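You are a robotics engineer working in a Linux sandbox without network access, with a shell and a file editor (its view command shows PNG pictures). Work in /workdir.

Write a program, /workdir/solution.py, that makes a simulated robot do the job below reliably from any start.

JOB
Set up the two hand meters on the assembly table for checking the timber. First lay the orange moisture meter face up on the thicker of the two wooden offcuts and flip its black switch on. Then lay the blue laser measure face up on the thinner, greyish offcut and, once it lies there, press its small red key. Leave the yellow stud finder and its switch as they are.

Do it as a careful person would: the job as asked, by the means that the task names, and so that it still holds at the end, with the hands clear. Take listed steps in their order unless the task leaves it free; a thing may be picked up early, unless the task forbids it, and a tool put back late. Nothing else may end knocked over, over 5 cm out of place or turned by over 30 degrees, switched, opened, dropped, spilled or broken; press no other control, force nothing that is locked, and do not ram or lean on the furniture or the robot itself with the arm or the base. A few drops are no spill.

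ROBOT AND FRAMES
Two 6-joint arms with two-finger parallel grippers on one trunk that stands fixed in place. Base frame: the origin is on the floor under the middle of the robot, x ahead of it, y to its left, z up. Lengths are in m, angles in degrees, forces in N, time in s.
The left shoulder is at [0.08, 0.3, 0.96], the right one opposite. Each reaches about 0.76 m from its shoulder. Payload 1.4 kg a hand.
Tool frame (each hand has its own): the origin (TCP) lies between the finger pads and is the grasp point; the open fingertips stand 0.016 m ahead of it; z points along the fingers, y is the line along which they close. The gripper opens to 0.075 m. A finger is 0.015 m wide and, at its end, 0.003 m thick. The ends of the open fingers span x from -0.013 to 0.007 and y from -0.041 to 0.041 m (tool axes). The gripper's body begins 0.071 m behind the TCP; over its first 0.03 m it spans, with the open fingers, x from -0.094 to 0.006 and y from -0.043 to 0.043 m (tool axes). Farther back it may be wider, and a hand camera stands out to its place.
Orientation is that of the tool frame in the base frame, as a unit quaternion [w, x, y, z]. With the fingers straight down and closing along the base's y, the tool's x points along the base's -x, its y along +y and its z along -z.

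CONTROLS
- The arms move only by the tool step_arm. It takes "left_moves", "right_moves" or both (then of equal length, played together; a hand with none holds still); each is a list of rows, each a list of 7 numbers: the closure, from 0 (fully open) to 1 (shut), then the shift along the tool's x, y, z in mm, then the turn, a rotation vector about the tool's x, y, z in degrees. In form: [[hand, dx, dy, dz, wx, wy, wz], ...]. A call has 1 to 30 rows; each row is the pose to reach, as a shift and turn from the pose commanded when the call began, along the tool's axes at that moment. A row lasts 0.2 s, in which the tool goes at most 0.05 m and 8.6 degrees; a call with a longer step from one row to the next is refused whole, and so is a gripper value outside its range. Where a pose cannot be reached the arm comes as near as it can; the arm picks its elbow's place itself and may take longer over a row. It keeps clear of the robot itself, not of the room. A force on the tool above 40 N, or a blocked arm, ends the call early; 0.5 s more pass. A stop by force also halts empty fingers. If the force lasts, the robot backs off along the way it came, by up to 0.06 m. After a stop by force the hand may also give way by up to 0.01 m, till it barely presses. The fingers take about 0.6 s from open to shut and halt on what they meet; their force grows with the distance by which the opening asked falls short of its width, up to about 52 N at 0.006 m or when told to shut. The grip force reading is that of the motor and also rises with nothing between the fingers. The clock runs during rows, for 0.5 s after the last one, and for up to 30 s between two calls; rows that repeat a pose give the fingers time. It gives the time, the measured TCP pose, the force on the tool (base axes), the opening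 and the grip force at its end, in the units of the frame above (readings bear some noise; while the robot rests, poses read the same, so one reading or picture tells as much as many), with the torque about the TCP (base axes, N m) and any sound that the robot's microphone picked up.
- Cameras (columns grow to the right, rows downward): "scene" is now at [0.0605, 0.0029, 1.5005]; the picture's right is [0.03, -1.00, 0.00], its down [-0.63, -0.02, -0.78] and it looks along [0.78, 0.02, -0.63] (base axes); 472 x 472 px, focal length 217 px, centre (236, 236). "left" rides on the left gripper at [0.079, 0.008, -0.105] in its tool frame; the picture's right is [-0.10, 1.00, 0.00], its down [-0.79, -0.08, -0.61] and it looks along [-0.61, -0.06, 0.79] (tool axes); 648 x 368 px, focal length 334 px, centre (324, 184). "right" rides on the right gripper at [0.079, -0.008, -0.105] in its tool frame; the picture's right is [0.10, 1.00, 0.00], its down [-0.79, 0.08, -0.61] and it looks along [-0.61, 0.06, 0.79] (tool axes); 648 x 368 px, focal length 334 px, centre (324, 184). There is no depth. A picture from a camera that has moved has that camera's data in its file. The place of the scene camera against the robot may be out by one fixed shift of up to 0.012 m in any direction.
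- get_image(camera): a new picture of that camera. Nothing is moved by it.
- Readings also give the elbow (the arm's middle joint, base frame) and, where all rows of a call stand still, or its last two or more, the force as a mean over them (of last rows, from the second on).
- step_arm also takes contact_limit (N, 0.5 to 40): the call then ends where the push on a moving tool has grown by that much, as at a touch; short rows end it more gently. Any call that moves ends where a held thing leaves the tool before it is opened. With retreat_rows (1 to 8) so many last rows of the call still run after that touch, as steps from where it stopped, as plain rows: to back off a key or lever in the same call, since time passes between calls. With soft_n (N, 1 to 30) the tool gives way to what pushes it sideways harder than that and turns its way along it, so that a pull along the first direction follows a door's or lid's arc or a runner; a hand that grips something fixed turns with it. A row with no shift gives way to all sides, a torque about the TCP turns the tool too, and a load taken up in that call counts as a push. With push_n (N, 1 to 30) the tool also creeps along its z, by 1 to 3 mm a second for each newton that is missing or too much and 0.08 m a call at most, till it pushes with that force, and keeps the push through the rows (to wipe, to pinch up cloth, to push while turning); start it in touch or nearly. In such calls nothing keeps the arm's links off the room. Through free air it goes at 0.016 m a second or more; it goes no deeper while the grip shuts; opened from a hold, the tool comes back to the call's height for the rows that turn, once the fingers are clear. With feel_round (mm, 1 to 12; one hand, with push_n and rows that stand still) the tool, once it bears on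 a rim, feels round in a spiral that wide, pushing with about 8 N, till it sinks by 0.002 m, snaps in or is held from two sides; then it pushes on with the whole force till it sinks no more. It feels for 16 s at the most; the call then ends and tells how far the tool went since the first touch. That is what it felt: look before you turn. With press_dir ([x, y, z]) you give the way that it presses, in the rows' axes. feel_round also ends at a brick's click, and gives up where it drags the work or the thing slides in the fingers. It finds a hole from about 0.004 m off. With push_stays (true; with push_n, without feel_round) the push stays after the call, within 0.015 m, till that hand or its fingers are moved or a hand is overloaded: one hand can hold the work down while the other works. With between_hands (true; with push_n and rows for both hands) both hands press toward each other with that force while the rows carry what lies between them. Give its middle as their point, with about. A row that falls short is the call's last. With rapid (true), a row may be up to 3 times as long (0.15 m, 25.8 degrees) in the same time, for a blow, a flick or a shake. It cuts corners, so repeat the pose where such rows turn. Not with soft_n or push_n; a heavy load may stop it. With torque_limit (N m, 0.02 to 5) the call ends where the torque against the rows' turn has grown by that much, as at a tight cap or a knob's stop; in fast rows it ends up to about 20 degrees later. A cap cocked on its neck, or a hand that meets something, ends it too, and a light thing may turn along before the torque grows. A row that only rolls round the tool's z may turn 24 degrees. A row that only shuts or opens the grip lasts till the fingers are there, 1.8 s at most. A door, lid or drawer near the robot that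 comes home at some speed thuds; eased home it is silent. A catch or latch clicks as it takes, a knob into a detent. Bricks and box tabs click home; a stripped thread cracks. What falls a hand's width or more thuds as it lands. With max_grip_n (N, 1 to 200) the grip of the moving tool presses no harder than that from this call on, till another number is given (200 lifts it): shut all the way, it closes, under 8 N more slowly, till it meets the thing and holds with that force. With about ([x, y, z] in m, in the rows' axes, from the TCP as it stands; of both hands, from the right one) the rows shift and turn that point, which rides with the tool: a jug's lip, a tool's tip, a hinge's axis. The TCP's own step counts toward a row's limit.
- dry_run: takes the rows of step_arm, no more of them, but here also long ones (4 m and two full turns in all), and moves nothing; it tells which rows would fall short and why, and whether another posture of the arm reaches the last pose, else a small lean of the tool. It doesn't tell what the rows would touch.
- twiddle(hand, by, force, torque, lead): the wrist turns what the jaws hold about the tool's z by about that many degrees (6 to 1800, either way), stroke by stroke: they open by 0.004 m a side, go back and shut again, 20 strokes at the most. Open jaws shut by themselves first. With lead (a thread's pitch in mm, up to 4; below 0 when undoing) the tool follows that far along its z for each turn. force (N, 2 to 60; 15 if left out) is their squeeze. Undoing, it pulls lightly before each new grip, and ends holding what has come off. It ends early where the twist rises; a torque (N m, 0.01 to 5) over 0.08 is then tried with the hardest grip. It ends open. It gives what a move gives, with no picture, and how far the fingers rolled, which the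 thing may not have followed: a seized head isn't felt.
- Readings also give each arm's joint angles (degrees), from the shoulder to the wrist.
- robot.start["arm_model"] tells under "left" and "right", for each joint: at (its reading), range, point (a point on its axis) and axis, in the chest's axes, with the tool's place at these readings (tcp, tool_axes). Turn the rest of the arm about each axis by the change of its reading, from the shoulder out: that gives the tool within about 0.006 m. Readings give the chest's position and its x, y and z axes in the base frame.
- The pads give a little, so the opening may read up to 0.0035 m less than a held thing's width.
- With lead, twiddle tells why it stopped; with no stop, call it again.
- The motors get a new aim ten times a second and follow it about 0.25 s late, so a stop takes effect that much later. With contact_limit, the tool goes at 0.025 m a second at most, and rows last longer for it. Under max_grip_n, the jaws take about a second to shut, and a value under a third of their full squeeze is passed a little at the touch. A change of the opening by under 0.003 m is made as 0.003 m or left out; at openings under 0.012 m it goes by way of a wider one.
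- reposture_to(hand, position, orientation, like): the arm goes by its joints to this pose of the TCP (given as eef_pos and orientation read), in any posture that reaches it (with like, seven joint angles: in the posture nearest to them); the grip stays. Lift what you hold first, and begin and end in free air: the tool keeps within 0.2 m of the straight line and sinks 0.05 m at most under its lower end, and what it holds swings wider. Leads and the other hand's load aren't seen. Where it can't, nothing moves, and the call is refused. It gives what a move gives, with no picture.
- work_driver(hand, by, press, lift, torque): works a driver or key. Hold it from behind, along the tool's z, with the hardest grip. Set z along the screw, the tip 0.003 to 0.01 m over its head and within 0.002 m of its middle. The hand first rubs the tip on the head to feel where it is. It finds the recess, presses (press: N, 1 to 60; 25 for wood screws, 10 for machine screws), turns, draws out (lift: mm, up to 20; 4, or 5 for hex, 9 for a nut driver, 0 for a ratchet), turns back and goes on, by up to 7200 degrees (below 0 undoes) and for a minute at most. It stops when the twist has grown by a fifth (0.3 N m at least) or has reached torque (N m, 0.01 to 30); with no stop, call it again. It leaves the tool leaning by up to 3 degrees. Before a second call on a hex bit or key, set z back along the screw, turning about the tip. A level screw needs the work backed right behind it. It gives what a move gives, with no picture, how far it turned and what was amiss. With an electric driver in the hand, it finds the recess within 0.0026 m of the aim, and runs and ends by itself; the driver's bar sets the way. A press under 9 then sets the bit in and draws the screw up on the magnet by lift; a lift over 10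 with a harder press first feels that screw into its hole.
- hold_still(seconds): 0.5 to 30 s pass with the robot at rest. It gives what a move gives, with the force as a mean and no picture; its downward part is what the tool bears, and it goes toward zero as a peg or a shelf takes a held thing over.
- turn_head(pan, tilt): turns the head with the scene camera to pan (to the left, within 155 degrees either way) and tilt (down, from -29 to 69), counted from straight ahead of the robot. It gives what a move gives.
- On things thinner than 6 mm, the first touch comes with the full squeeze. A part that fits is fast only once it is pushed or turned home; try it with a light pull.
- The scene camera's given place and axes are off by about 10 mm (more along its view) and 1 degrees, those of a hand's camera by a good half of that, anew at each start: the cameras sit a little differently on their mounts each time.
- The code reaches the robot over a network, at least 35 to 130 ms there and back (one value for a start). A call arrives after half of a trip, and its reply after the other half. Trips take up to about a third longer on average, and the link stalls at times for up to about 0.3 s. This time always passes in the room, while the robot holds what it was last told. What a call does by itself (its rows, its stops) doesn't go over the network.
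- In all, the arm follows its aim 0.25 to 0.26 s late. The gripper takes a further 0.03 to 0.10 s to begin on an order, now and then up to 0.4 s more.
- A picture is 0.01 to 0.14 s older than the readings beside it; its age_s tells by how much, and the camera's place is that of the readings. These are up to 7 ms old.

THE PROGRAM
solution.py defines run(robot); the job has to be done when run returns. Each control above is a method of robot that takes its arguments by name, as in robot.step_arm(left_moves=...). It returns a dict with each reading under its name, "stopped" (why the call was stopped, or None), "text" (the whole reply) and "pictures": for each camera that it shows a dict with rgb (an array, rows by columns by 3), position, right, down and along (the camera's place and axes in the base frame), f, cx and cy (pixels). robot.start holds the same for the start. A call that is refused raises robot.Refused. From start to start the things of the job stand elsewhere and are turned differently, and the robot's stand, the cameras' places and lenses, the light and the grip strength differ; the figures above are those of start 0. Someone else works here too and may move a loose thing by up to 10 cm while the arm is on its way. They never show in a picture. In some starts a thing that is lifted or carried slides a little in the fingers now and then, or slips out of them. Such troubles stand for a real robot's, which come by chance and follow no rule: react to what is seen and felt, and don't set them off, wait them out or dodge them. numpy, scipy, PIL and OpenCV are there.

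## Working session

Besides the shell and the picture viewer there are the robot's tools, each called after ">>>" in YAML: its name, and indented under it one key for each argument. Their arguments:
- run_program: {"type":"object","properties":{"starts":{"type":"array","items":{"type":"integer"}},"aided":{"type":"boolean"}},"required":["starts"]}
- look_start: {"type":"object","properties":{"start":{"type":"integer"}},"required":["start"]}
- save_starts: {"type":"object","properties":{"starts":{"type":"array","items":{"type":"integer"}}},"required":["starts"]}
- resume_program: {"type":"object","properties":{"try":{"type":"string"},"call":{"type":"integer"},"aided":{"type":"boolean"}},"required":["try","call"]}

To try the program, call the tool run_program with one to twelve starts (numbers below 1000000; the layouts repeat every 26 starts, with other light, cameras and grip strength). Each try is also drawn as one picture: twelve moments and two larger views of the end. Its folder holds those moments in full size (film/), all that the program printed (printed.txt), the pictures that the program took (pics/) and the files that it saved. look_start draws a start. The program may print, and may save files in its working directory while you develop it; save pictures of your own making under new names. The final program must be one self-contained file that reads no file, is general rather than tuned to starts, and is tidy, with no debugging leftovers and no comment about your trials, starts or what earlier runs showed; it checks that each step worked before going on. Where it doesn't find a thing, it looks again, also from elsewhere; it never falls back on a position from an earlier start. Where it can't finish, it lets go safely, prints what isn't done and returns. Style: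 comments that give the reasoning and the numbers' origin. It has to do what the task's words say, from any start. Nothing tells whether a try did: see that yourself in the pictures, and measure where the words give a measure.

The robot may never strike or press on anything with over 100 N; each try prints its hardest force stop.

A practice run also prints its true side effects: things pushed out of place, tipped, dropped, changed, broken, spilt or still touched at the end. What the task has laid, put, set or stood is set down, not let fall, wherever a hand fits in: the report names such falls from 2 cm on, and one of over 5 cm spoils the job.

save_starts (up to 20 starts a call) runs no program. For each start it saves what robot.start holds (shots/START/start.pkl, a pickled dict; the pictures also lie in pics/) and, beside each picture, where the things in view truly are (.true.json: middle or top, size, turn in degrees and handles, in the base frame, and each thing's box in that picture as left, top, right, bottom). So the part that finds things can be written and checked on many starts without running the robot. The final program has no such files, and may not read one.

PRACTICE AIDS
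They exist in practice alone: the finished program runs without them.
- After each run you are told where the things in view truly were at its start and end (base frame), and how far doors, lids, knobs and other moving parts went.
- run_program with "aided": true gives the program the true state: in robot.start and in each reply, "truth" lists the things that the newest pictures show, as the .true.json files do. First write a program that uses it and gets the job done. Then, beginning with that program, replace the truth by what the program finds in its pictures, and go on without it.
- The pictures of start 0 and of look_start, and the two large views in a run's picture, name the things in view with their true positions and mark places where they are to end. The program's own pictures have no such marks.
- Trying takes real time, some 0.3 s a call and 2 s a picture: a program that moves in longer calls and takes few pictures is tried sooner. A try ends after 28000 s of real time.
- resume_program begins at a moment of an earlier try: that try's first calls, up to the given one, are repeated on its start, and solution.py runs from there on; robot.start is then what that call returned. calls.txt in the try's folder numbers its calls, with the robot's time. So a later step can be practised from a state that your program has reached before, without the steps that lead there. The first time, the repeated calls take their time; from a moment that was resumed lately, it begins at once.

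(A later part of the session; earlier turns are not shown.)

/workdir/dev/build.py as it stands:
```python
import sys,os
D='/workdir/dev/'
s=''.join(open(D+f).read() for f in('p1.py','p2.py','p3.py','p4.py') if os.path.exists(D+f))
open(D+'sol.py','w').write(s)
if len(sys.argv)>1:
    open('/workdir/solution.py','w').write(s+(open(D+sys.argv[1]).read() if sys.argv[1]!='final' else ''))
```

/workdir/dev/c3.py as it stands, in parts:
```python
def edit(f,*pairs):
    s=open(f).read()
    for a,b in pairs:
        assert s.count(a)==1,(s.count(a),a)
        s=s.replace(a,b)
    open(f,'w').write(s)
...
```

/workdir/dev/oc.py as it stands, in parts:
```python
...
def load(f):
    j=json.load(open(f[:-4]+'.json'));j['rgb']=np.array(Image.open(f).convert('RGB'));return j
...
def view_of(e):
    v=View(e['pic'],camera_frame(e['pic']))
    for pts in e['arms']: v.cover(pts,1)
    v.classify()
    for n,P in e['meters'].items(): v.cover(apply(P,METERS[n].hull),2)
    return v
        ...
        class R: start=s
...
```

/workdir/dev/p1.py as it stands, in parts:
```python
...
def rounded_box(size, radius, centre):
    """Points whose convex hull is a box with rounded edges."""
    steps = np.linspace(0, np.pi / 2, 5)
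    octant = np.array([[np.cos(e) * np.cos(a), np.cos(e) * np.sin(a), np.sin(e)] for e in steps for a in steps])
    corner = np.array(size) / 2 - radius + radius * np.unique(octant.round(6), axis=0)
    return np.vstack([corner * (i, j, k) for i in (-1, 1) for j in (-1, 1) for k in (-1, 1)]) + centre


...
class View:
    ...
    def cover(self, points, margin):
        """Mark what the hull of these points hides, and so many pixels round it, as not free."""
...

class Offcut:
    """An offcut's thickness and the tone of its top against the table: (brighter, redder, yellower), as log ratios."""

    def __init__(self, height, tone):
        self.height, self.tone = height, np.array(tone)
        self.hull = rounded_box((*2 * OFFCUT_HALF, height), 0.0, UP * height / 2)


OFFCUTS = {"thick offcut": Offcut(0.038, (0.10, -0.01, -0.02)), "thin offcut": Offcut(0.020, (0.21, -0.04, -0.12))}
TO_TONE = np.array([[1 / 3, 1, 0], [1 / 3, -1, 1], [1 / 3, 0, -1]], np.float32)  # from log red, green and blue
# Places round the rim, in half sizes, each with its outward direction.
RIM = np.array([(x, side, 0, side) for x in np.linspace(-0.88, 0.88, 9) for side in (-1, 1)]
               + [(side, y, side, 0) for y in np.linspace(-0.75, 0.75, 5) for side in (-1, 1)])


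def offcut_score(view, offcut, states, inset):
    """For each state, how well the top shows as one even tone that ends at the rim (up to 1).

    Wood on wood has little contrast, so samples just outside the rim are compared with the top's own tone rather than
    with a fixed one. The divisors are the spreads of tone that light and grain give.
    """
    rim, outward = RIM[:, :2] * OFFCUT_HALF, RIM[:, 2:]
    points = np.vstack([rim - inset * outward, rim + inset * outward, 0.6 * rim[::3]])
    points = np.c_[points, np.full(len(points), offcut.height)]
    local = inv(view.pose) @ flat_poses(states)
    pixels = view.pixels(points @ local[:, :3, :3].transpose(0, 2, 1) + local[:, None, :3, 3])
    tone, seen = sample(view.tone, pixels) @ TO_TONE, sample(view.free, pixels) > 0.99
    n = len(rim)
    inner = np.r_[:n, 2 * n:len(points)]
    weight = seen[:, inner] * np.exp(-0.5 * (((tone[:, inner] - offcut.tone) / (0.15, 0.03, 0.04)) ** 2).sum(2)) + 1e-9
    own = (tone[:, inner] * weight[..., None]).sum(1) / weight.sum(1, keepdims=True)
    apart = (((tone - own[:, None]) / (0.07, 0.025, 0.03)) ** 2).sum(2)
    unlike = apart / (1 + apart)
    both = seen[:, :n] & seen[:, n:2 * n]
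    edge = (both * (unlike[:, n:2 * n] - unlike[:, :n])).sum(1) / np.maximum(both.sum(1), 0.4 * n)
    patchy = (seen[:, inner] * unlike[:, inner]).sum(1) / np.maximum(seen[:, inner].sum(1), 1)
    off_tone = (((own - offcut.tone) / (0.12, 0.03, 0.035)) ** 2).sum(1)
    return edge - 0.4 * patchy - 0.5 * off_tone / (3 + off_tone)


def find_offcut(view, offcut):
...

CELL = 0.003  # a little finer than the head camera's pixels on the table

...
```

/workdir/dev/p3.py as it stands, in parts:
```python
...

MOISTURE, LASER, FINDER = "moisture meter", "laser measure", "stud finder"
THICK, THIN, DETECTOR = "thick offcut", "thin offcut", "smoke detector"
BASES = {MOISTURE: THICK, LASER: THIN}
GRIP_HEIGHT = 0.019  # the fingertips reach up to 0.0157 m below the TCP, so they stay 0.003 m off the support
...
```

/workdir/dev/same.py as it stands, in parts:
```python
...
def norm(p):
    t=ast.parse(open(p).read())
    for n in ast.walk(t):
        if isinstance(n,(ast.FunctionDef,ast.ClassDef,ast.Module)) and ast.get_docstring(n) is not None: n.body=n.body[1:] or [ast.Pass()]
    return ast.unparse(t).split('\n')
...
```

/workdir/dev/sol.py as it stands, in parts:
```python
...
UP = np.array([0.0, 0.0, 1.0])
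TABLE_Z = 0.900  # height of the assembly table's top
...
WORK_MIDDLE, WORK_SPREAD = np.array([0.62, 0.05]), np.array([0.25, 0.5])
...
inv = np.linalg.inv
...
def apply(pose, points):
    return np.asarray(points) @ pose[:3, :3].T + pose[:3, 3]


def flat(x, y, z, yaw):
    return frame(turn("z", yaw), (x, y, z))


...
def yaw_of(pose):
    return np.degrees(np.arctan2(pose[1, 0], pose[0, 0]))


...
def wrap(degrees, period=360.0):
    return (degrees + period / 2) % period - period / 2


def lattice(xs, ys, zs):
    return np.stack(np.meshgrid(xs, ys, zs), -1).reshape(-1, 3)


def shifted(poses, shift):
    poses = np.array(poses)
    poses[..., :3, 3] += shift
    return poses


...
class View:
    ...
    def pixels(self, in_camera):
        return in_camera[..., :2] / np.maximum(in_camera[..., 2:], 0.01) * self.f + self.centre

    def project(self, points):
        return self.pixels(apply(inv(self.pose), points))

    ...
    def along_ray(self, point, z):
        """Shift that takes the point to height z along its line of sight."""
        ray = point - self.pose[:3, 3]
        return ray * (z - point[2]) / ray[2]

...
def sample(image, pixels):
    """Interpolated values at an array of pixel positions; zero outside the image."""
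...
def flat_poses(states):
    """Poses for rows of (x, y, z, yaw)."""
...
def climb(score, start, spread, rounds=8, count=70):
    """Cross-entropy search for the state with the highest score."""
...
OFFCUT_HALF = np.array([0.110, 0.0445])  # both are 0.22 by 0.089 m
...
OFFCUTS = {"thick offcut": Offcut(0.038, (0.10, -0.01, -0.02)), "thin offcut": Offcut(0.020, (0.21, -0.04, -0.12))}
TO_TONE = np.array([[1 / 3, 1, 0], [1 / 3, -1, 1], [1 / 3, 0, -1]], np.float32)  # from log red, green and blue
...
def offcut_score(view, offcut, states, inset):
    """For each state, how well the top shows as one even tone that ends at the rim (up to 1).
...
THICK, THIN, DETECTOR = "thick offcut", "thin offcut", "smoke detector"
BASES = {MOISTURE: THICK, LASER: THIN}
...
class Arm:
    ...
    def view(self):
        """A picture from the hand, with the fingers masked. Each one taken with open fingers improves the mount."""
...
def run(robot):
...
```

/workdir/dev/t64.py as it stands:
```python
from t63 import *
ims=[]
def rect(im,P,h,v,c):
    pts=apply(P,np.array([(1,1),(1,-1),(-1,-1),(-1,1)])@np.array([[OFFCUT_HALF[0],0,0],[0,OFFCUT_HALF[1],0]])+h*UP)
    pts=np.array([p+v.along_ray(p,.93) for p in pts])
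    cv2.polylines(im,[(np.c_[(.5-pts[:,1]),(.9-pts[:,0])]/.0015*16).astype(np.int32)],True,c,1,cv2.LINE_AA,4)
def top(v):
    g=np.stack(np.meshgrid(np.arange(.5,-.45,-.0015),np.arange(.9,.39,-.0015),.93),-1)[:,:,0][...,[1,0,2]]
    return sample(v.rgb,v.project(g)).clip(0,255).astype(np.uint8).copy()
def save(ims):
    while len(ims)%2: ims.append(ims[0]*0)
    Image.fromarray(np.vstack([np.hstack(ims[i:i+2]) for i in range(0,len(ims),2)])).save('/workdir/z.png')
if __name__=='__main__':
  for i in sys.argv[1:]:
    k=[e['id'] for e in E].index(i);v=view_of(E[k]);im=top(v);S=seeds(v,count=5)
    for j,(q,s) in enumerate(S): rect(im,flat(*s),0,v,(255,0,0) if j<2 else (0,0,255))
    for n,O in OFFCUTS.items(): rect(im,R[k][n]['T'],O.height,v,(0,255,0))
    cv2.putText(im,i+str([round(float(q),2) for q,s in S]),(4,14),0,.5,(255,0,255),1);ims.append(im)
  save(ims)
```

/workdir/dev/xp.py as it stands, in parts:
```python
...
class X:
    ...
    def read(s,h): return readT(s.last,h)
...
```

View /workdir/z.png

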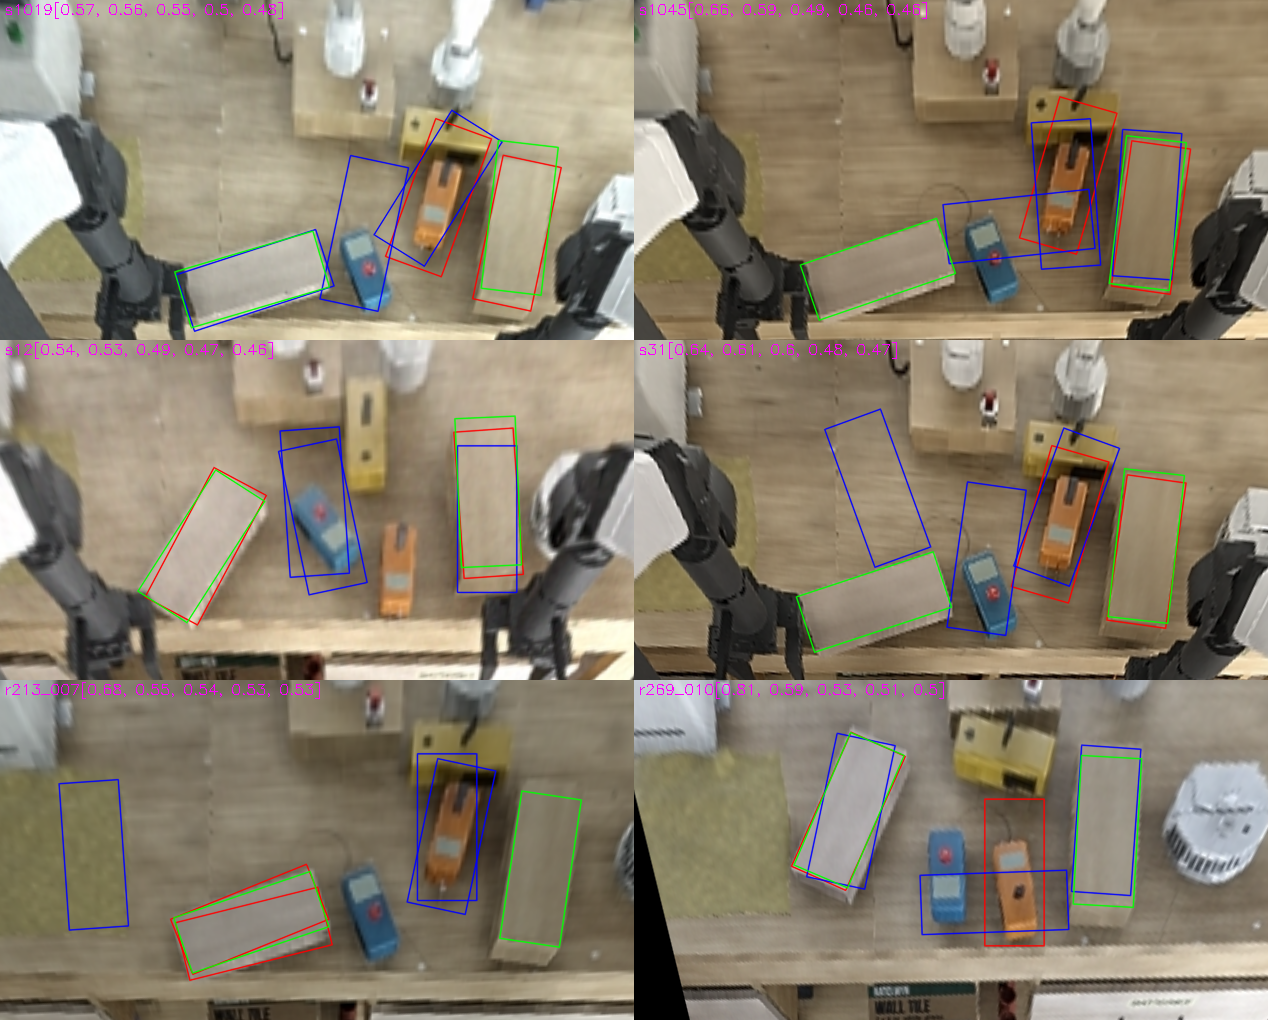

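```bash
cd /workdir/dev && cat > t65.py <<'E'
from oc import *
E=pickle.load(open('oc.pkl','rb'));R=pickle.load(open('oc1.pkl','rb'))
def detail_of(v,SC,sig):
    t=v.tone@TO_TONE/np.float32(SC);w=v.free[...,None]
    return t-cv2.GaussianBlur(t*w,(0,0),sig)/(cv2.GaussianBlur(v.free,(0,0),sig)[...,None]+1e-4)
def seeds(view,img,count=14):
    cell,z=0.004,TABLE_Z+0.03
    hx,hy=np.round(OFFCUT_HALF/cell).astype(int);tries=[]
    t=view.tone@TO_TONE
    wood=np.exp(-.5*(((t-np.float32([.15,-.025,-.06]))/np.float32([.25,.04,.09]))**2).sum(2))*view.free+.5*(1-view.free)
    stack=np.dstack([img,view.free]);K=np.array([[view.f,0,view.centre[0]],[0,view.f,view.centre[1]],[0,0,1]])
    for yaw in range(0,180,4):
        pose=flat(*WORK_MIDDLE,z,yaw);half=np.ceil((np.abs(pose[:2,:2].T)@(WORK_SPREAD-.05)+OFFCUT_HALF+.01)/cell).astype(int)
        G=pose@np.array([[cell,0,-cell*half[0]],[0,cell,-cell*half[1]],[0,0,0],[0,0,1]]);H=K@(inv(view.pose)@G)[:3]
        warp=lambda im:cv2.warpPerspective(im,H,tuple((2*half+1).tolist()),flags=cv2.INTER_LINEAR|cv2.WARP_INVERSE_MAP)
        a=warp(stack);tone,seen=a[...,:3],(a[...,3]>.99).astype(np.float32)
        sides=0;inner=0
        for axis,(along,hf) in enumerate(((hx,hy),(hy,hx))):
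            step=np.roll(tone,1,axis)-np.roll(tone,-1,axis);ok=np.roll(seen,1,axis)*np.roll(seen,-1,axis)
            step*=(ok/np.sqrt(1+np.einsum('ijk,ijk->ij',step,step)))[...,None]
            k=(2*along-3,1)[::1-2*axis];m=cv2.blur(step,k)
            line=np.sqrt(np.einsum('ijk,ijk->ij',m,m))/(cv2.blur(ok,k).clip(.6))
            sides=sides+sum(np.roll(np.sqrt(line),s*hf,axis) for s in(-1,1))/4
            inner=inner+cv2.blur(line,(1,2*hf-7)[::1-2*axis])/2
        score=sides**2-.5*inner+.5*cv2.blur(warp(wood.astype(np.float32)),(2*hx-3,2*hy-3))
        r,c=np.nonzero(score==cv2.dilate(score,np.ones((5,5))));spots=(G@np.array([c,r,1+0*r])).T[:,:3]
        sc=np.where((np.abs(spots[:,:2]-WORK_MIDDLE)>WORK_SPREAD-.05).any(1),-9,score[r,c])
        tries+=[(sc[k],np.r_[spots[k],yaw]) for k in np.argsort(-sc)[:6]]
    out=[]
    for q,s in sorted(tries,key=lambda t:-t[0]):
        if all(np.linalg.norm(s[:2]-o[:2])>.015 or abs(wrap(s[3]-o[3],180))>10 for _,o in out): out.append((q,s))
        if len(out)==count: break
    return out
def rank(v,S,r,n):
    T=r[n]['T'];top=T[:3,3]+OFFCUTS[n].height*UP;top=top+v.along_ray(top,.93)
    def ok(s):
        d=(s[:3]-top)@T[:3,:3];return abs(d[0])<.03 and abs(d[1])<.012 and abs(wrap(s[3]-yaw_of(T),180))<7
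    return next(((i,q) for i,(q,s) in enumerate(S) if ok(s)),(99,0))
def false(v,S,r):
    return max([q for q,s in S if all(np.linalg.norm(s[:2]-r[n]['T'][:2,3])>.08 for n in OFFCUTS)]+[0])
VAR=[((.04,.02,.02),2),((.04,.02,.02),3.5),((.02,.01,.01),2),((.04,.01,.01),2),((.08,.02,.02),2),((.02,.02,.02),1.3)]
def one(k):
    v=view_of(E[k]);out=[]
    for SC,sig in VAR:
        S=seeds(v,detail_of(v,SC,sig),40);out.append([rank(v,S,R[k],n)+(false(v,S,R[k]),) for n in OFFCUTS])
    return out
if __name__=='__main__':
    from multiprocessing import Pool
    K=[k for k,r in enumerate(R) if r[THIN]['vis']>.9 and (k%6==0 or min(r[n]['q'] for n in OFFCUTS)<.36)]
    t=time.time();A=np.array(Pool(2).map(one,K));print(len(K),time.time()-t)
    for j,kw in enumerate(VAR):
        m=A[:,j,:,1]-A[:,j,:,2]
        print(kw,[np.bincount(A[:,j,i,0].astype(int).clip(max=10)).tolist() for i in(0,1)],'margin',np.percentile(m,[0,10,50],axis=0).T.ravel(),[E[k]['id'] for k,a in zip(K,m) if a.min()<0])
E
OMP_NUM_THREADS=1 timeout 570 python3 t65.py
```

```text
48 108.61647510528564
((0.04, 0.02, 0.02), 2) [[21, 20, 6, 1], [24, 13, 8, 1, 1, 0, 1]] margin [ 0.106  0.192  0.279 -0.012  0.172  0.341] ['s1104', 's31']
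((0.04, 0.02, 0.02), 3.5) [[21, 17, 7, 2, 0, 0, 1], [24, 11, 7, 4, 1, 0, 1]] margin [ 0.024  0.13   0.247 -0.047  0.101  0.304] ['s31']
((0.02, 0.01, 0.01), 2) [[23, 17, 5, 3], [20, 16, 6, 3, 1, 0, 0, 1, 0, 0, 1]] margin [ 0.08   0.144  0.282 -0.096  0.116  0.268] ['s1045', 's31']
((0.04, 0.01, 0.01), 2) [[20, 18, 7, 3], [22, 15, 5, 1, 1, 1, 1, 0, 1, 0, 1]] margin [ 0.079  0.155  0.243 -0.085  0.115  0.304] ['s1045', 's31', 'r253_007']
((0.08, 0.02, 0.02), 2) [[18, 19, 10, 1], [23, 15, 3, 4, 2, 1]] margin [0.083 0.139 0.245 0.015 0.108 0.327] []
((0.02, 0.02, 0.02), 1.3) [[23, 13, 12], [22, 17, 7, 0, 1, 1]] margin [ 0.102  0.179  0.349 -0.019  0.081  0.33 ] ['s1097']
```

```bash
cd /workdir/dev && cat > t66.py <<'E'
from t65 import *
CORN=np.array([(1,1),(-1,1),(-1,-1),(1,-1)])
def feats(view,img,O,states):
    local=inv(view.pose)@flat_poses(states)
    eye=-np.einsum("kji,kj->ki",local[:,:3,:3],local[:,:3,3])
    a=CORN*OFFCUT_HALF;b=np.roll(a,-1,0);t=np.linspace(.07,.93,16)[:,None,None]
    rim=(a+(b-a)*t).transpose(1,0,2);out=np.array([(0,1),(-1,0),(0,-1),(1,0)])
    stack=np.dstack([img,view.free])
    def at(xy,z):
        p=np.c_[xy.reshape(-1,2),np.full(xy.size//2,z)]
        return sample(stack,view.pixels(p@local[:,:3,:3].transpose(0,2,1)+local[:,None,:3,3])).reshape((len(states),)+xy.shape[:-1]+(4,))
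    def line(xy,z):
        i,o=at(xy-.004*out[:,None],z),at(xy+.004*out[:,None],z)
        ok=np.minimum(i[...,3],o[...,3])>.99;s=(i-o)[...,:3];s*=(ok/np.sqrt(1+(s**2).sum(-1)))[...,None]
        return np.linalg.norm(s.mean(2),axis=2)/ok.mean(2).clip(.6)
    top,foot=line(rim,O.height),line(rim,0)
    face=((eye[:,:2]@out.T-np.abs(out)@OFFCUT_HALF)/eye[:,2:]*O.height/.008).clip(0,1)
    inner=line(rim-.011*out[:,None],O.height)
    return top,foot,face,inner
def prov(view,img,O,s):
    top,foot,face,inner=feats(view,img,O,s)
    return ((np.sqrt(top).sum(1)+.7*(np.sqrt(foot)*face).sum(1))/(4+.7*face.sum(1)))**2+.5*offcut_score(view,O,s,.005)
def one(k):
    v=view_of(E[k]);img=detail_of(v,(.04,.02,.02),2);S=seeds(v,img,12);out={}
    for n,O in OFFCUTS.items():
        L=[]
        for q0,s in S:
            top=s[:3]+v.along_ray(s[:3],.9+O.height);st=np.r_[top[:2],.9,s[3]]
            x,q=climb(lambda s:prov(v,img,O,s)-.02*((s[:,2]-.9)/.008)**2,st,[.004,.004,.004,1.5],rounds=6)
            px=v.project(apply(flat(*x),lattice(np.linspace(-.09,.09,13),np.linspace(-.03,.03,5),[O.height])));ok=sample(v.free,px)>.99
            tone=np.median((sample(v.tone,px)@TO_TONE)[ok],0) if ok.sum()>5 else np.zeros(3)
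            L.append(dict(q0=q0,q=q,x=x,P=shifted(flat(*x),v.along_ray(x[:3],.9)),f=[a[0] for a in feats(v,img,O,x[None])],old=offcut_score(v,O,x[None],.005)[0],tone=tone,vis=ok.mean()))
        out[n]=L
    return out
if __name__=='__main__':
    from multiprocessing import Pool
    t=time.time();A=Pool(2).map(one,range(len(E)),4);pickle.dump(A,open('oc2.pkl','wb'));print(time.time()-t)
E
cat > t67.py <<'E'
from t65 import *
A=pickle.load(open('oc2.pkl','rb'))
K=[k for k,r in enumerate(R) if r[THIN]['vis']>.8]
def ref(k,n):
    e=E[k];sh=np.mean([e['meters'][m][:2,3]-e['tr'][m]['centre'][:2] for m in BASES],0);t=e['tr'][n]
    return flat(*(t['centre'][:2]+sh),.9,t['yaw'])
def err(k,n,P):
    d=inv(ref(k,n))@P;return np.r_[d[:2,3]*1000,wrap(yaw_of(d),180)]
if __name__=='__main__':
  print(len(K))
  for n in OFFCUTS:
    o=[x for x in OFFCUTS if x!=n][0]
    best=[max([c for c in A[k][n] if np.linalg.norm(err(k,n,c['P'])[:2])<60] or A[k][n][:1],key=lambda c:c['q']) for k in K]
    e=np.array([err(k,n,c['P']) for k,c in zip(K,best)]);eo=np.array([err(k,n,R[k][n]['old'][0]) for k in K]);eo=eo[np.linalg.norm(eo[:,:2],axis=1)<60]
    print(n,'err sd',e.std(0),'max',np.abs(e).max(0),'old',eo.std(0),np.abs(eo).max(0))
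    q=np.array([c['q'] for c in best])
    f=np.array([max([c['q'] for c in A[k][n] if min(np.linalg.norm(err(k,m,c['P'])[:2]) for m in OFFCUTS)>60]+[0]) for k in K])
    print(' true',np.percentile(q,[0,2,10,50]),'false',np.percentile(f,[50,90,98,100]),'margin',np.percentile(q-f,[0,2,10,50]),[E[K[i]]['id'] for i in np.argsort(q-f)[:4]])
  def at(k,n,m): return max([c for c in A[k][n] if np.linalg.norm(err(k,m,c['P'])[:2])<60] or A[k][n][:1],key=lambda c:c['q'])
  for name,fn in(('q',lambda c:c['q']),('old',lambda c:c['old']),('edge',lambda c:c['q']-.5*c['old'])):
    m=np.array([fn(at(k,THICK,THICK))+fn(at(k,THIN,THIN))-fn(at(k,THICK,THIN))-fn(at(k,THIN,THICK)) for k in K]);print('swap margin',name,np.percentile(m,[0,2,10,50]),[E[K[i]]['id'] for i in np.argsort(m)[:4]])
  T=np.array([at(k,THIN,THIN)['tone']-at(k,THICK,THICK)['tone'] for k in K]);print(T.mean(0),T.std(0),T.min(0),T.max(0))
E
OMP_NUM_THREADS=1 timeout 570 python3 t66.py && python3 t67.py
```

```text
(no output)
```

```bash
cd /workdir/dev && pkill -f t66.py; export OMP_NUM_THREADS=1; python3 - <<'E'
from t66 import *
import cProfile,pstats
cProfile.run('one(0)','/tmp/pr');pstats.Stats('/tmp/pr').sort_stats('tottime').print_stats(7)
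E
```

```text
Mon Dec 28 17:38:40 2026    /tmp/pr

         126100 function calls (126098 primitive calls) in 11.804 seconds

   Ordered by: internal time
   List reduced from 214 to 7 due to restriction <7>

   ncalls  tottime  percall  cumtime  percall filename:lineno(function)
        1    0.936    0.936    4.401    4.401 /workdir/dev/t65.py:6(seeds)
       90    0.913    0.010    0.913    0.010 {warpPerspective}
     1209    0.651    0.001    0.651    0.001 /workdir/dev/sol.py:249(pixels)
     1008    0.636    0.001    2.017    0.002 /workdir/dev/t66.py:9(at)
      315    0.609    0.002    0.609    0.002 {blur}
```

```bash
cd /workdir/dev; ps aux --sort=-%cpu | head -5 | cut -c1-160; sed -i 's/    stack=np.dstack(\[img,view.free\])$/    stack=view.stack/; s/S=seeds(v,img,12);out={}/v.stack=np.dstack([img,v.free]);S=seeds(v,img,10);out={}/' t66.py; export OMP_NUM_THREADS=1; (python3 t66.py > t66.txt 2>&1; python3 t67.py >> t66.txt 2>&1 ) & sleep 5; for i in $(seq 110); do pgrep -f "t6[67].py" >/dev/null || break; sleep 5; done; cat t66.txt
```

```text
USER       PID %CPU %MEM    VSZ   RSS TTY      STAT START   TIME COMMAND
agent     9828 25.0  0.1   7112  4236 ?        R    17:38   0:00 ps aux --sort=-%cpu
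root      9570  0.6  0.0      0     0 ?        I    17:11   0:11 [kdamond.0]
root         1  0.6  0.3  68264 13768 ?        S<Ll 08:21   3:35 /process_api --firecracker-init --addr 0.0.0.0:2024 --max-ws-buffer-size 32768 --block-local-co
528.826269865036
148
thick offcut err sd [5.951 4.782 0.812] max [35.357 14.044  3.082] old [7.128 4.556 0.954] [45.508 14.022  2.547]
 true [0.705 0.757 0.826 1.056] false [0.383 0.676 0.737 0.793] margin [0.195 0.237 0.358 0.63 ] ['s1100', 's1026', 's265', 's1049']
thin offcut err sd [10.915 59.875  3.235] max [ 83.138 450.787  27.123] old [5.931 5.215 1.037] [19.557 16.22   3.978]
 true [0.715 0.832 0.921 1.098] false [0.256 0.484 0.593 0.702] margin [0.163 0.331 0.548 0.816] ['s1002', 's1033', 'r220_007', 'r269_007']
swap margin q [-0.     0.049  0.295  0.448] ['s1016', 's1085', 's28', 'r269_007']
swap margin old [-0.19   0.009  0.498  0.757] ['r269_010', 's1016', 's28', 's1085']
swap margin edge [-0.139 -0.094 -0.036  0.082] ['s1048', 's1022', 's1087', 'r247_007']
[ 0.106 -0.023 -0.095] [0.038 0.006 0.017] [ 0.    -0.036 -0.121] [0.189 0.001 0.001]
```

```bash
cd /workdir/dev && cat > t68.py <<'E'
from t67 import *
from t64 import rect,top,save
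def near(k,n): return [c for c in A[k][n] if np.linalg.norm(err(k,n,c['P'])[:2])<60]
for n in OFFCUTS:
    print(n,[(E[k]['id'],err(k,n,max(near(k,n),key=lambda c:c['q'])['P']).round().tolist() if near(k,n) else None) for k in K if not near(k,n) or (np.abs(err(k,n,max(near(k,n),key=lambda c:c['q'])['P']))>(17,15,4)).any()])
ims=[]
for i in sys.argv[1:]:
    k=[e['id'] for e in E].index(i);v=view_of(E[k]);im=top(v);im[sample(v.free,v.project(np.stack(np.meshgrid(np.arange(.5,-.45,-.0015),np.arange(.9,.39,-.0015),.93),-1)[:,:,0][...,[1,0,2]]))<.5]//=2
    txt=i
    for n,O in OFFCUTS.items():
        L=sorted(A[k][n],key=lambda c:-c['q'])
        f=[c for c in L if min(np.linalg.norm(err(k,m,c['P'])[:2]) for m in OFFCUTS)>60]
        for c,col in((near(k,n),(0,255,0)),(f,(255,0,0))):
            if c: c=max(c,key=lambda c:c['q']);rect(im,c['P'],O.height,v,col);txt+=' %.2f'%c['q']
    cv2.putText(im,txt,(4,14),0,.5,(255,0,255),1);ims.append(im)
save(ims)
E
python3 t68.py s1016 s28 s1100 s1026 s1002 s265
```

```text
thick offcut [('s1019', [21.0, -8.0, 0.0]), ('s12', [-35.0, 1.0, -2.0])]
thin offcut [('s1016', None), ('s1033', [5.0, -2.0, 4.0]), ('s1085', None), ('s28', None), ('r269_013', [-11.0, -15.0, 2.0]), ('r253_007', [18.0, 10.0, 1.0])]
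```

View /workdir/z.png

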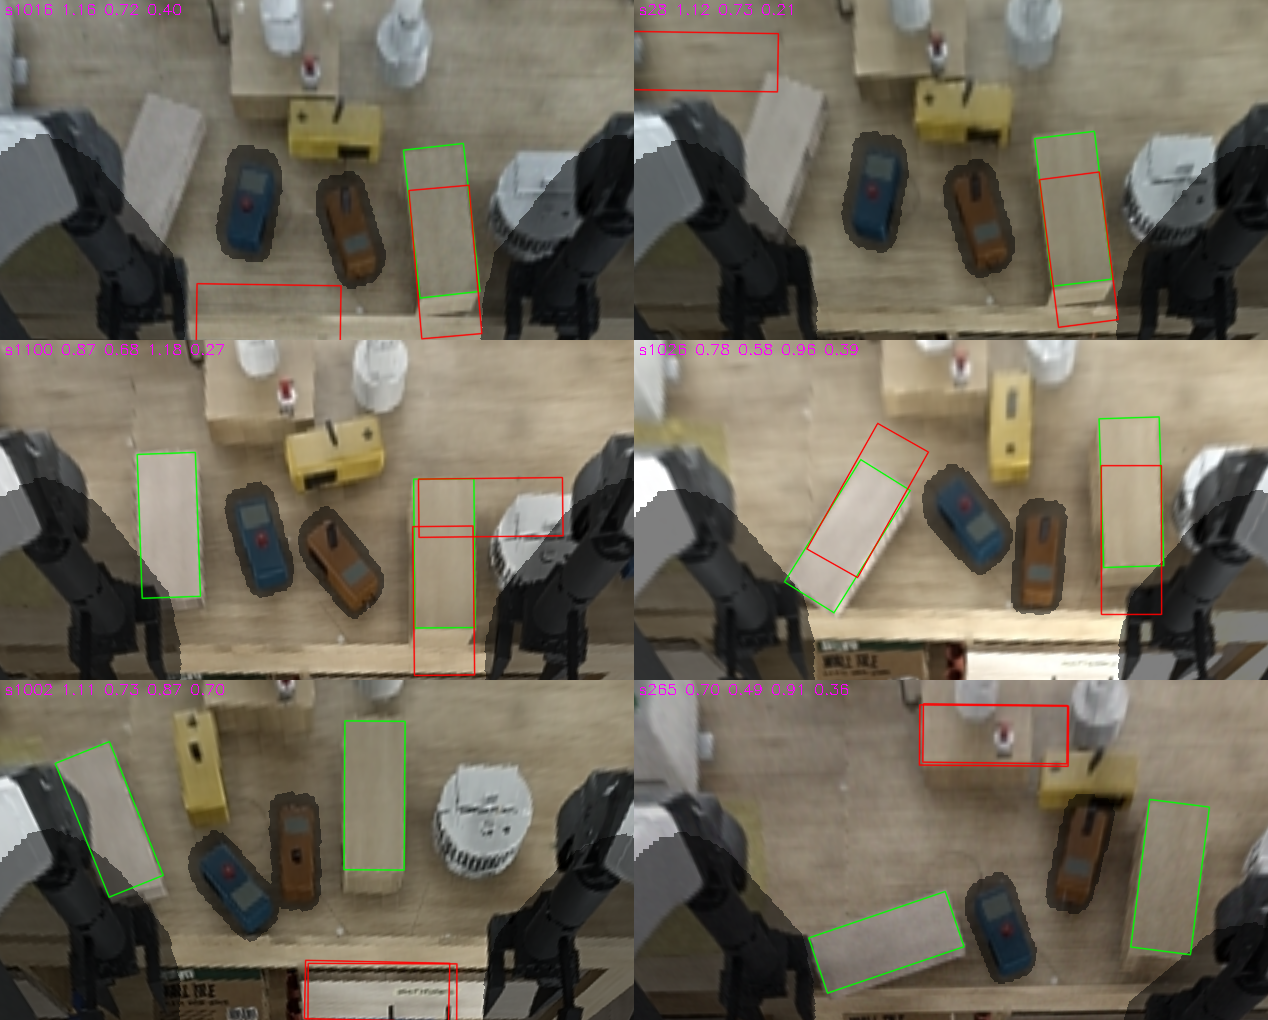

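```bash
cd /workdir/dev && cat > /tmp/e.py <<'E'
s=open('/workdir/dev/p1.py').read()
a=s.index('class Offcut:');b=s.index('CELL = 0.003')
new='''class Offcut:
    def __init__(self, height):
        self.height = height
        self.hull = rounded_box((*2 * OFFCUT_HALF, height), 0.0, UP * height / 2)


THICK, THIN = "thick offcut", "thin offcut"
OFFCUTS = {THICK: Offcut(0.038), THIN: Offcut(0.020)}
TO_TONE = np.array([[1 / 3, 1, 0], [1 / 3, -1, 1], [1 / 3, 0, -1]], np.float32)  # to (brighter, redder, yellower)
OUTWARD = np.array([(1, 0, 0), (0, 1, 0), (-1, 0, 0), (0, -1, 0)])               # from each of the four sides
# Points along each side of an offcut's foot, and all over its underside.
RIM = (OUTWARD[:, None] + np.cross(UP, OUTWARD)[:, None] * np.linspace(-0.86, 0.86, 16)[:, None]) * (*OFFCUT_HALF, 0)
FACE = lattice(np.linspace(-0.09, 0.09, 13), np.linspace(-0.03, 0.03, 3), [0])


def offcut_cues(view):
    """Two maps to find offcuts by: sharp detail (with `free` as a fourth channel), and how wood-like the tone is.

    Wood on wood can have hardly any contrast, but a rim is sharp and straight, whereas shade is soft. So the mean
    within 2 pixels is taken off each tone; the rest is counted in units of a faint rim. The offcuts' tones scatter
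    about the middle given here by a third of its divisors, from one light to another.
    """
    tone, free = view.tone @ TO_TONE, view.free[..., None]
    around = cv2.GaussianBlur(tone * free, (0, 0), 2) / (cv2.GaussianBlur(view.free, (0, 0), 2)[..., None] + 1e-4)
    woody = np.exp(-0.5 * (((tone - (0.15, -0.025, -0.06)) / (0.25, 0.04, 0.09)) ** 2).sum(2))
    return (np.dstack([(tone - around) / (0.04, 0.02, 0.02), free]).astype(np.float32),
            np.where(view.free > 0, woody, 0.5).astype(np.float32))


def rim_steps(inside, outside):
    """Steps in detail, each cut down to a length of under one, and as a fourth channel whether they are seen."""
    steps = inside - outside
    steps[..., 3] = 1
    seen = np.minimum(inside[..., 3], outside[..., 3]) > 0.99
    steps *= (seen / np.sqrt(np.einsum("...k,...k", steps, steps)))[..., None]
    steps[..., 3] = seen
    return steps


def rim_clarity(means):
    """From the mean of the steps along a line: 1 if they are strong and agree, near 0 for grain.

    The root makes four faint sides count for more than one or two stark ones. A line may be two fifths hidden.
    """
    return np.sqrt(np.sqrt(np.einsum("...k,...k", means[..., :3], means[..., :3])) / means[..., 3].clip(0.6))


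def offcut_seeds(view, detail, woody):
    """The twelve likeliest rectangles of an offcut's size, as (x, y, z, yaw) of a top halfway between the two heights.

    The maps are resampled from straight above, turned in steps of 4 degrees, so that sides run along rows and columns.
    """
    cell, tries = 0.004, []
    half = np.round(OFFCUT_HALF / cell).astype(int)
    lens = np.array([[view.f, 0, view.centre[0]], [0, view.f, view.centre[1]], [0, 0, 1]])
    for yaw in range(0, 180, 4):
        pose = flat(*WORK_MIDDLE, TABLE_Z + 0.03, yaw)
        reach = np.abs(pose[:2, :2].T) @ WORK_SPREAD + OFFCUT_HALF - 0.04
        grid = pose @ np.array([[cell, 0, -reach[0]], [0, cell, -reach[1]], [0, 0, 0], [0, 0, 1]])
        fine, wood = (cv2.warpPerspective(image, lens @ (inv(view.pose) @ grid)[:3], (2 * reach / cell).astype(int),
                                          flags=cv2.INTER_LINEAR | cv2.WARP_INVERSE_MAP) for image in (detail, woody))
        sides = 0.0
        for axis, window in enumerate(((2 * half[0] - 3, 1), (1, 2 * half[1] - 3))):
            clarity = rim_clarity(cv2.blur(rim_steps(np.roll(fine, 1, axis), np.roll(fine, -1, axis)), window))
            sides = sides + np.roll(clarity, half[1 - axis], axis) + np.roll(clarity, -half[1 - axis], axis)
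        scores = (sides / 4) ** 2 + 0.5 * cv2.blur(wood, 2 * half - 3)
        rows, columns = np.nonzero(scores == cv2.dilate(scores, np.ones((5, 5))))
        spots = np.c_[columns, rows, np.ones(len(rows))] @ grid[:3].T
        peaks = scores[rows, columns] * (np.abs(spots[:, :2] - WORK_MIDDLE) < WORK_SPREAD - 0.05).all(1)
        tries += [(peaks[k], np.r_[spots[k], yaw]) for k in np.argsort(-peaks)[:12]]
    seeds = []
    for _, seed in sorted(tries, key=lambda entry: -entry[0]):  # at most three on one thing, or a stark one has them all
        apart = np.array([np.linalg.norm(seed[:2] - other[:2]) for other in seeds])
        if (apart > 0.012).all() and (apart < 0.1).sum() < 3:
            seeds.append(seed)
    return seeds[:12]


def offcut_score(view, offcut, detail, woody, states):
    """For each state, how clearly the edges of the top and the foot show (up to 1), and up to 0.5 for a woody top.

    A side's foot counts where that side is seen, fully from two pixels (0.008 m) on. It keeps the near end's foot
    from passing for its top edge. The height is left a little free, as the camera's given height is out too.
    """
    local = inv(view.pose) @ flat_poses(states)

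    def at(image, points):
        pixels = view.pixels(points.reshape(-1, 3) @ local[:, :3, :3].transpose(0, 2, 1) + local[:, None, :3, 3])
        return sample(image, pixels).reshape((len(states),) + points.shape[:-1] + image.shape[2:])

    across, top = 0.004 * OUTWARD[:, None], offcut.height * UP
    upper, lower = (rim_clarity(rim_steps(at(detail, rim - across), at(detail, rim + across)).mean(2))
                    for rim in (RIM + top, RIM))
    eye = inv(local)[:, :3, 3]
    shown = (eye @ OUTWARD.T - np.abs(OUTWARD[:, :2]) @ OFFCUT_HALF) / eye[:, 2:] * offcut.height
    weights = 0.7 * (shown / 0.008).clip(0, 1)
    edges = (upper.sum(1) + (weights * lower).sum(1)) / (4 + weights.sum(1))
    return edges ** 2 + 0.5 * at(woody, FACE + top).mean(1) - 0.02 * ((states[:, 2] - TABLE_Z) / 0.008) ** 2


def find_offcuts(view, known):
    """Poses of both offcuts, of which some may be known already, and the score of the less certain one.

    Light shifts their tones against the table's by as much as they differ, so they are told apart against each other:
    in any one picture the thick one is yellower than the thin, greyish one by about 0.1.
    """
    detail, woody = offcut_cues(view)
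    seeds, options = offcut_seeds(view, detail, woody), []
    for name, offcut in OFFCUTS.items():
        fits = [(1.5, known[name])] if name in known else []
        for seed in [] if fits else seeds:
            start = np.r_[(seed[:3] + view.along_ray(seed[:3], TABLE_Z + offcut.height))[:2], TABLE_Z, seed[3]]
            state, score = climb(partial(offcut_score, view, offcut, detail, woody), start, [0.004] * 3 + [1.5], rounds=6)
            fits.append((score, shifted(flat(*state), view.along_ray(state[:3], TABLE_Z))))
        tones = [sample(view.tone, view.project(apply(pose, FACE + offcut.height * UP))) @ TO_TONE for _, pose in fits]
        options.append([(*fit, np.median(tone[:, 2])) for fit, tone in zip(fits, tones)])
    pairs = [(a + b + 0.2 * np.tanh((yellow - grey) / 0.05), {THICK: thick, THIN: thin}, min(a, b))
             for a, thick, yellow in options[0] for b, thin, grey in options[1]
             if np.linalg.norm((thick - thin)[:2, 3]) > 2 * OFFCUT_HALF[0] / 2]
    return max(pairs, key=lambda pair: pair[0], default=(0, known, 0))[1:]


'''
open('/workdir/dev/p1.py','w').write(s[:a]+new+s[b:])
import sys; sys.path.insert(0,'/workdir/dev')
from c3 import edit
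edit('p3.py',('''MOISTURE, LASER, FINDER = "moisture meter", "laser measure", "stud finder"
THICK, THIN, DETECTOR = "thick offcut", "thin offcut", "smoke detector"
''','''MOISTURE, LASER, FINDER, DETECTOR = "moisture meter", "laser measure", "stud finder", "smoke detector"
'''))
E
python3 /tmp/e.py && python3 build.py && cat > t70.py <<'E'
from oc import *
if not os.path.exists('oc3.pkl'):
    E=pickle.load(open('oc.pkl','rb'));R=pickle.load(open('oc1.pkl','rb'));L={e['lay']:e['tr'] for e in E}
    E=[e for e,r in zip(E,R) if r[THIN]['vis']>.8];C=[]
    for d in sorted(glob.glob('/workdir/runs/0*_start*'))[::-1]:
        n=int(d.split('start')[-1]);F=sorted(glob.glob(d+'/pics/*_scene.png'))
        if int(d.split('/')[-1][:3])>=29 and n!=269: C.append(dict(id='e%d'%n,lay=n%26,pic=load(F[-1]),arms=[],tr=L[n%26]))
    from multiprocessing import Pool
    C=Pool(2).map(prep,C);pickle.dump(E+C,open('oc3.pkl','wb'))
E=pickle.load(open('oc3.pkl','rb'))
def err(e,n,P):
    sh=np.mean([e['meters'][m][:2,3]-e['tr'][m]['centre'][:2] for m in BASES],0) if e['id'][0]!='e' else 0;t=e['tr'][n]
    d=inv(flat(*(np.array(t['centre'][:2])+sh),.9,t['yaw']))@P;return np.r_[d[:2,3]*1000,wrap(yaw_of(d),180)]
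def one(e):
    v=view_of(e);t=time.process_time();P,q=find_offcuts(v,{});t=time.process_time()-t
    for n in P: v.cover(apply(P[n],OFFCUTS[n].hull),1)
    return dict(P=P,q=q,t=t,f=find_offcuts(v,{THIN:P[THIN]})[1] if 'f' in sys.argv else 0)
if __name__=='__main__':
    from multiprocessing import Pool
    A=Pool(2).map(one,E,4);pickle.dump(A,open('oc4.pkl','wb'));print(len(E),'cpu',np.median([a['t'] for a in A]))
    for kind in 'sre':
        K=[k for k,e in enumerate(E) if e['id'][0]==kind];q=np.array([A[k]['q'] for k in K])
        print(kind,len(K),'q',np.percentile(q,[0,2,10,50]),[E[K[i]]['id'] for i in np.argsort(q)[:3]],'false',np.percentile([A[k]['f'] for k in K],[50,90,100]))
        for n in OFFCUTS:
            e=np.array([err(E[k],n,A[k]['P'][n]) for k in K]);bad=(np.abs(e)>((18,16,4) if kind!='e' else (40,35,5))).any(1)
            print('  ',n,e[~bad].std(0),[(E[K[i]]['id'],e[i].round().tolist(),round(float(q[i]),2)) for i in np.where(bad)[0]])
E
export OMP_NUM_THREADS=1; (python3 t70.py f > t70.txt 2>&1 &); sleep 5; for i in $(seq 112); do pgrep -f "t70.py" >/dev/null || break; sleep 5; done; cat t70.txt
```

```text
(no output)
```

```bash
cd /workdir/dev; for i in $(seq 112); do pgrep -f "t70.py" >/dev/null || break; sleep 5; done; cat t70.txt
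```

```text
184 cpu 2.3163276520000124
s 73 q [0.801 0.904 0.97  1.116] ['s1016', 's1085', 's269'] false [0.848 0.911 1.013]
   thick offcut [4.802 4.962 0.882] [('s1019', [21.0, -13.0, 0.0], 1.03), ('s1048', [1.0, -16.0, -0.0], 1.1), ('s1087', [-14.0, 20.0, 0.0], 1.17), ('s28', [-96.0, -12.0, -3.0], 0.94)]
   thin offcut [7.46  5.479 1.175] [('s1016', [-121.0, -139.0, -72.0], 0.8), ('s1033', [10.0, -12.0, 5.0], 0.93), ('s28', [-82.0, 451.0, 27.0], 0.94)]
r 75 q [0.95  0.993 1.087 1.185] ['r269_007', 'r269_010', 'r269_013'] false [0.859 0.932 1.027]
   thick offcut [4.755 5.847 0.818] [('r254_007', [-1.0, -17.0, -0.0], 1.18), ('r213_007', [8.0, 17.0, -1.0], 1.06), ('r212_007', [-5.0, -20.0, -1.0], 1.18)]
   thin offcut [6.896 5.806 1.077] [('r262_007', [10.0, 21.0, 1.0], 1.09), ('r218_007', [8.0, 17.0, 1.0], 1.17), ('r213_007', [-19.0, -4.0, -0.0], 1.06), ('r208_007', [18.0, 2.0, 0.0], 1.2)]
e 36 q [0.783 0.809 0.834 0.9  ] ['e238', 'e266', 'e246'] false [0.858 0.919 0.952]
   thick offcut [11.632  9.917  1.284] [('e268', [-53.0, 456.0, -89.0], 0.87), ('e266', [193.0, 572.0, -89.0], 0.82), ('e265', [-199.0, -269.0, -83.0], 0.88), ('e260', [-139.0, 228.0, 89.0], 0.97), ('e259', [183.0, 492.0, 89.0], 0.87), ('e258', [-106.0, 155.0, 89.0], 0.94), ('e256', [-137.0, 92.0, 2.0], 0.88), ('e255', [-261.0, -241.0, -88.0], 0.85), ('e254', [163.0, 324.0, -14.0], 0.85), ('e253', [201.0, 405.0, -85.0], 0.85), ('e246', [-160.0, 297.0, 86.0], 0.82), ('e245', [-297.0, -485.0, 83.0], 0.94), ('e243', [146.0, 436.0, -84.0], 0.89), ('e242', [115.0, 479.0, -86.0], 0.91), ('e239', [-197.0, -253.0, -82.0], 0.83), ('e238', [273.0, 595.0, -85.0], 0.78), ('e237', [-249.0, -3.0, 0.0], 0.85), ('e235', [45.0, -96.0, 5.0], 0.84)]
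   thin offcut [13.004 13.26   1.666] [('e267', [49.0, 607.0, 76.0], 0.9), ('e262', [-252.0, 159.0, -66.0], 0.93), ('e242', [223.0, 180.0, -87.0], 0.91), ('e238', [44.0, 24.0, -0.0], 0.78), ('e234', [-300.0, 181.0, -87.0], 0.96)]
```

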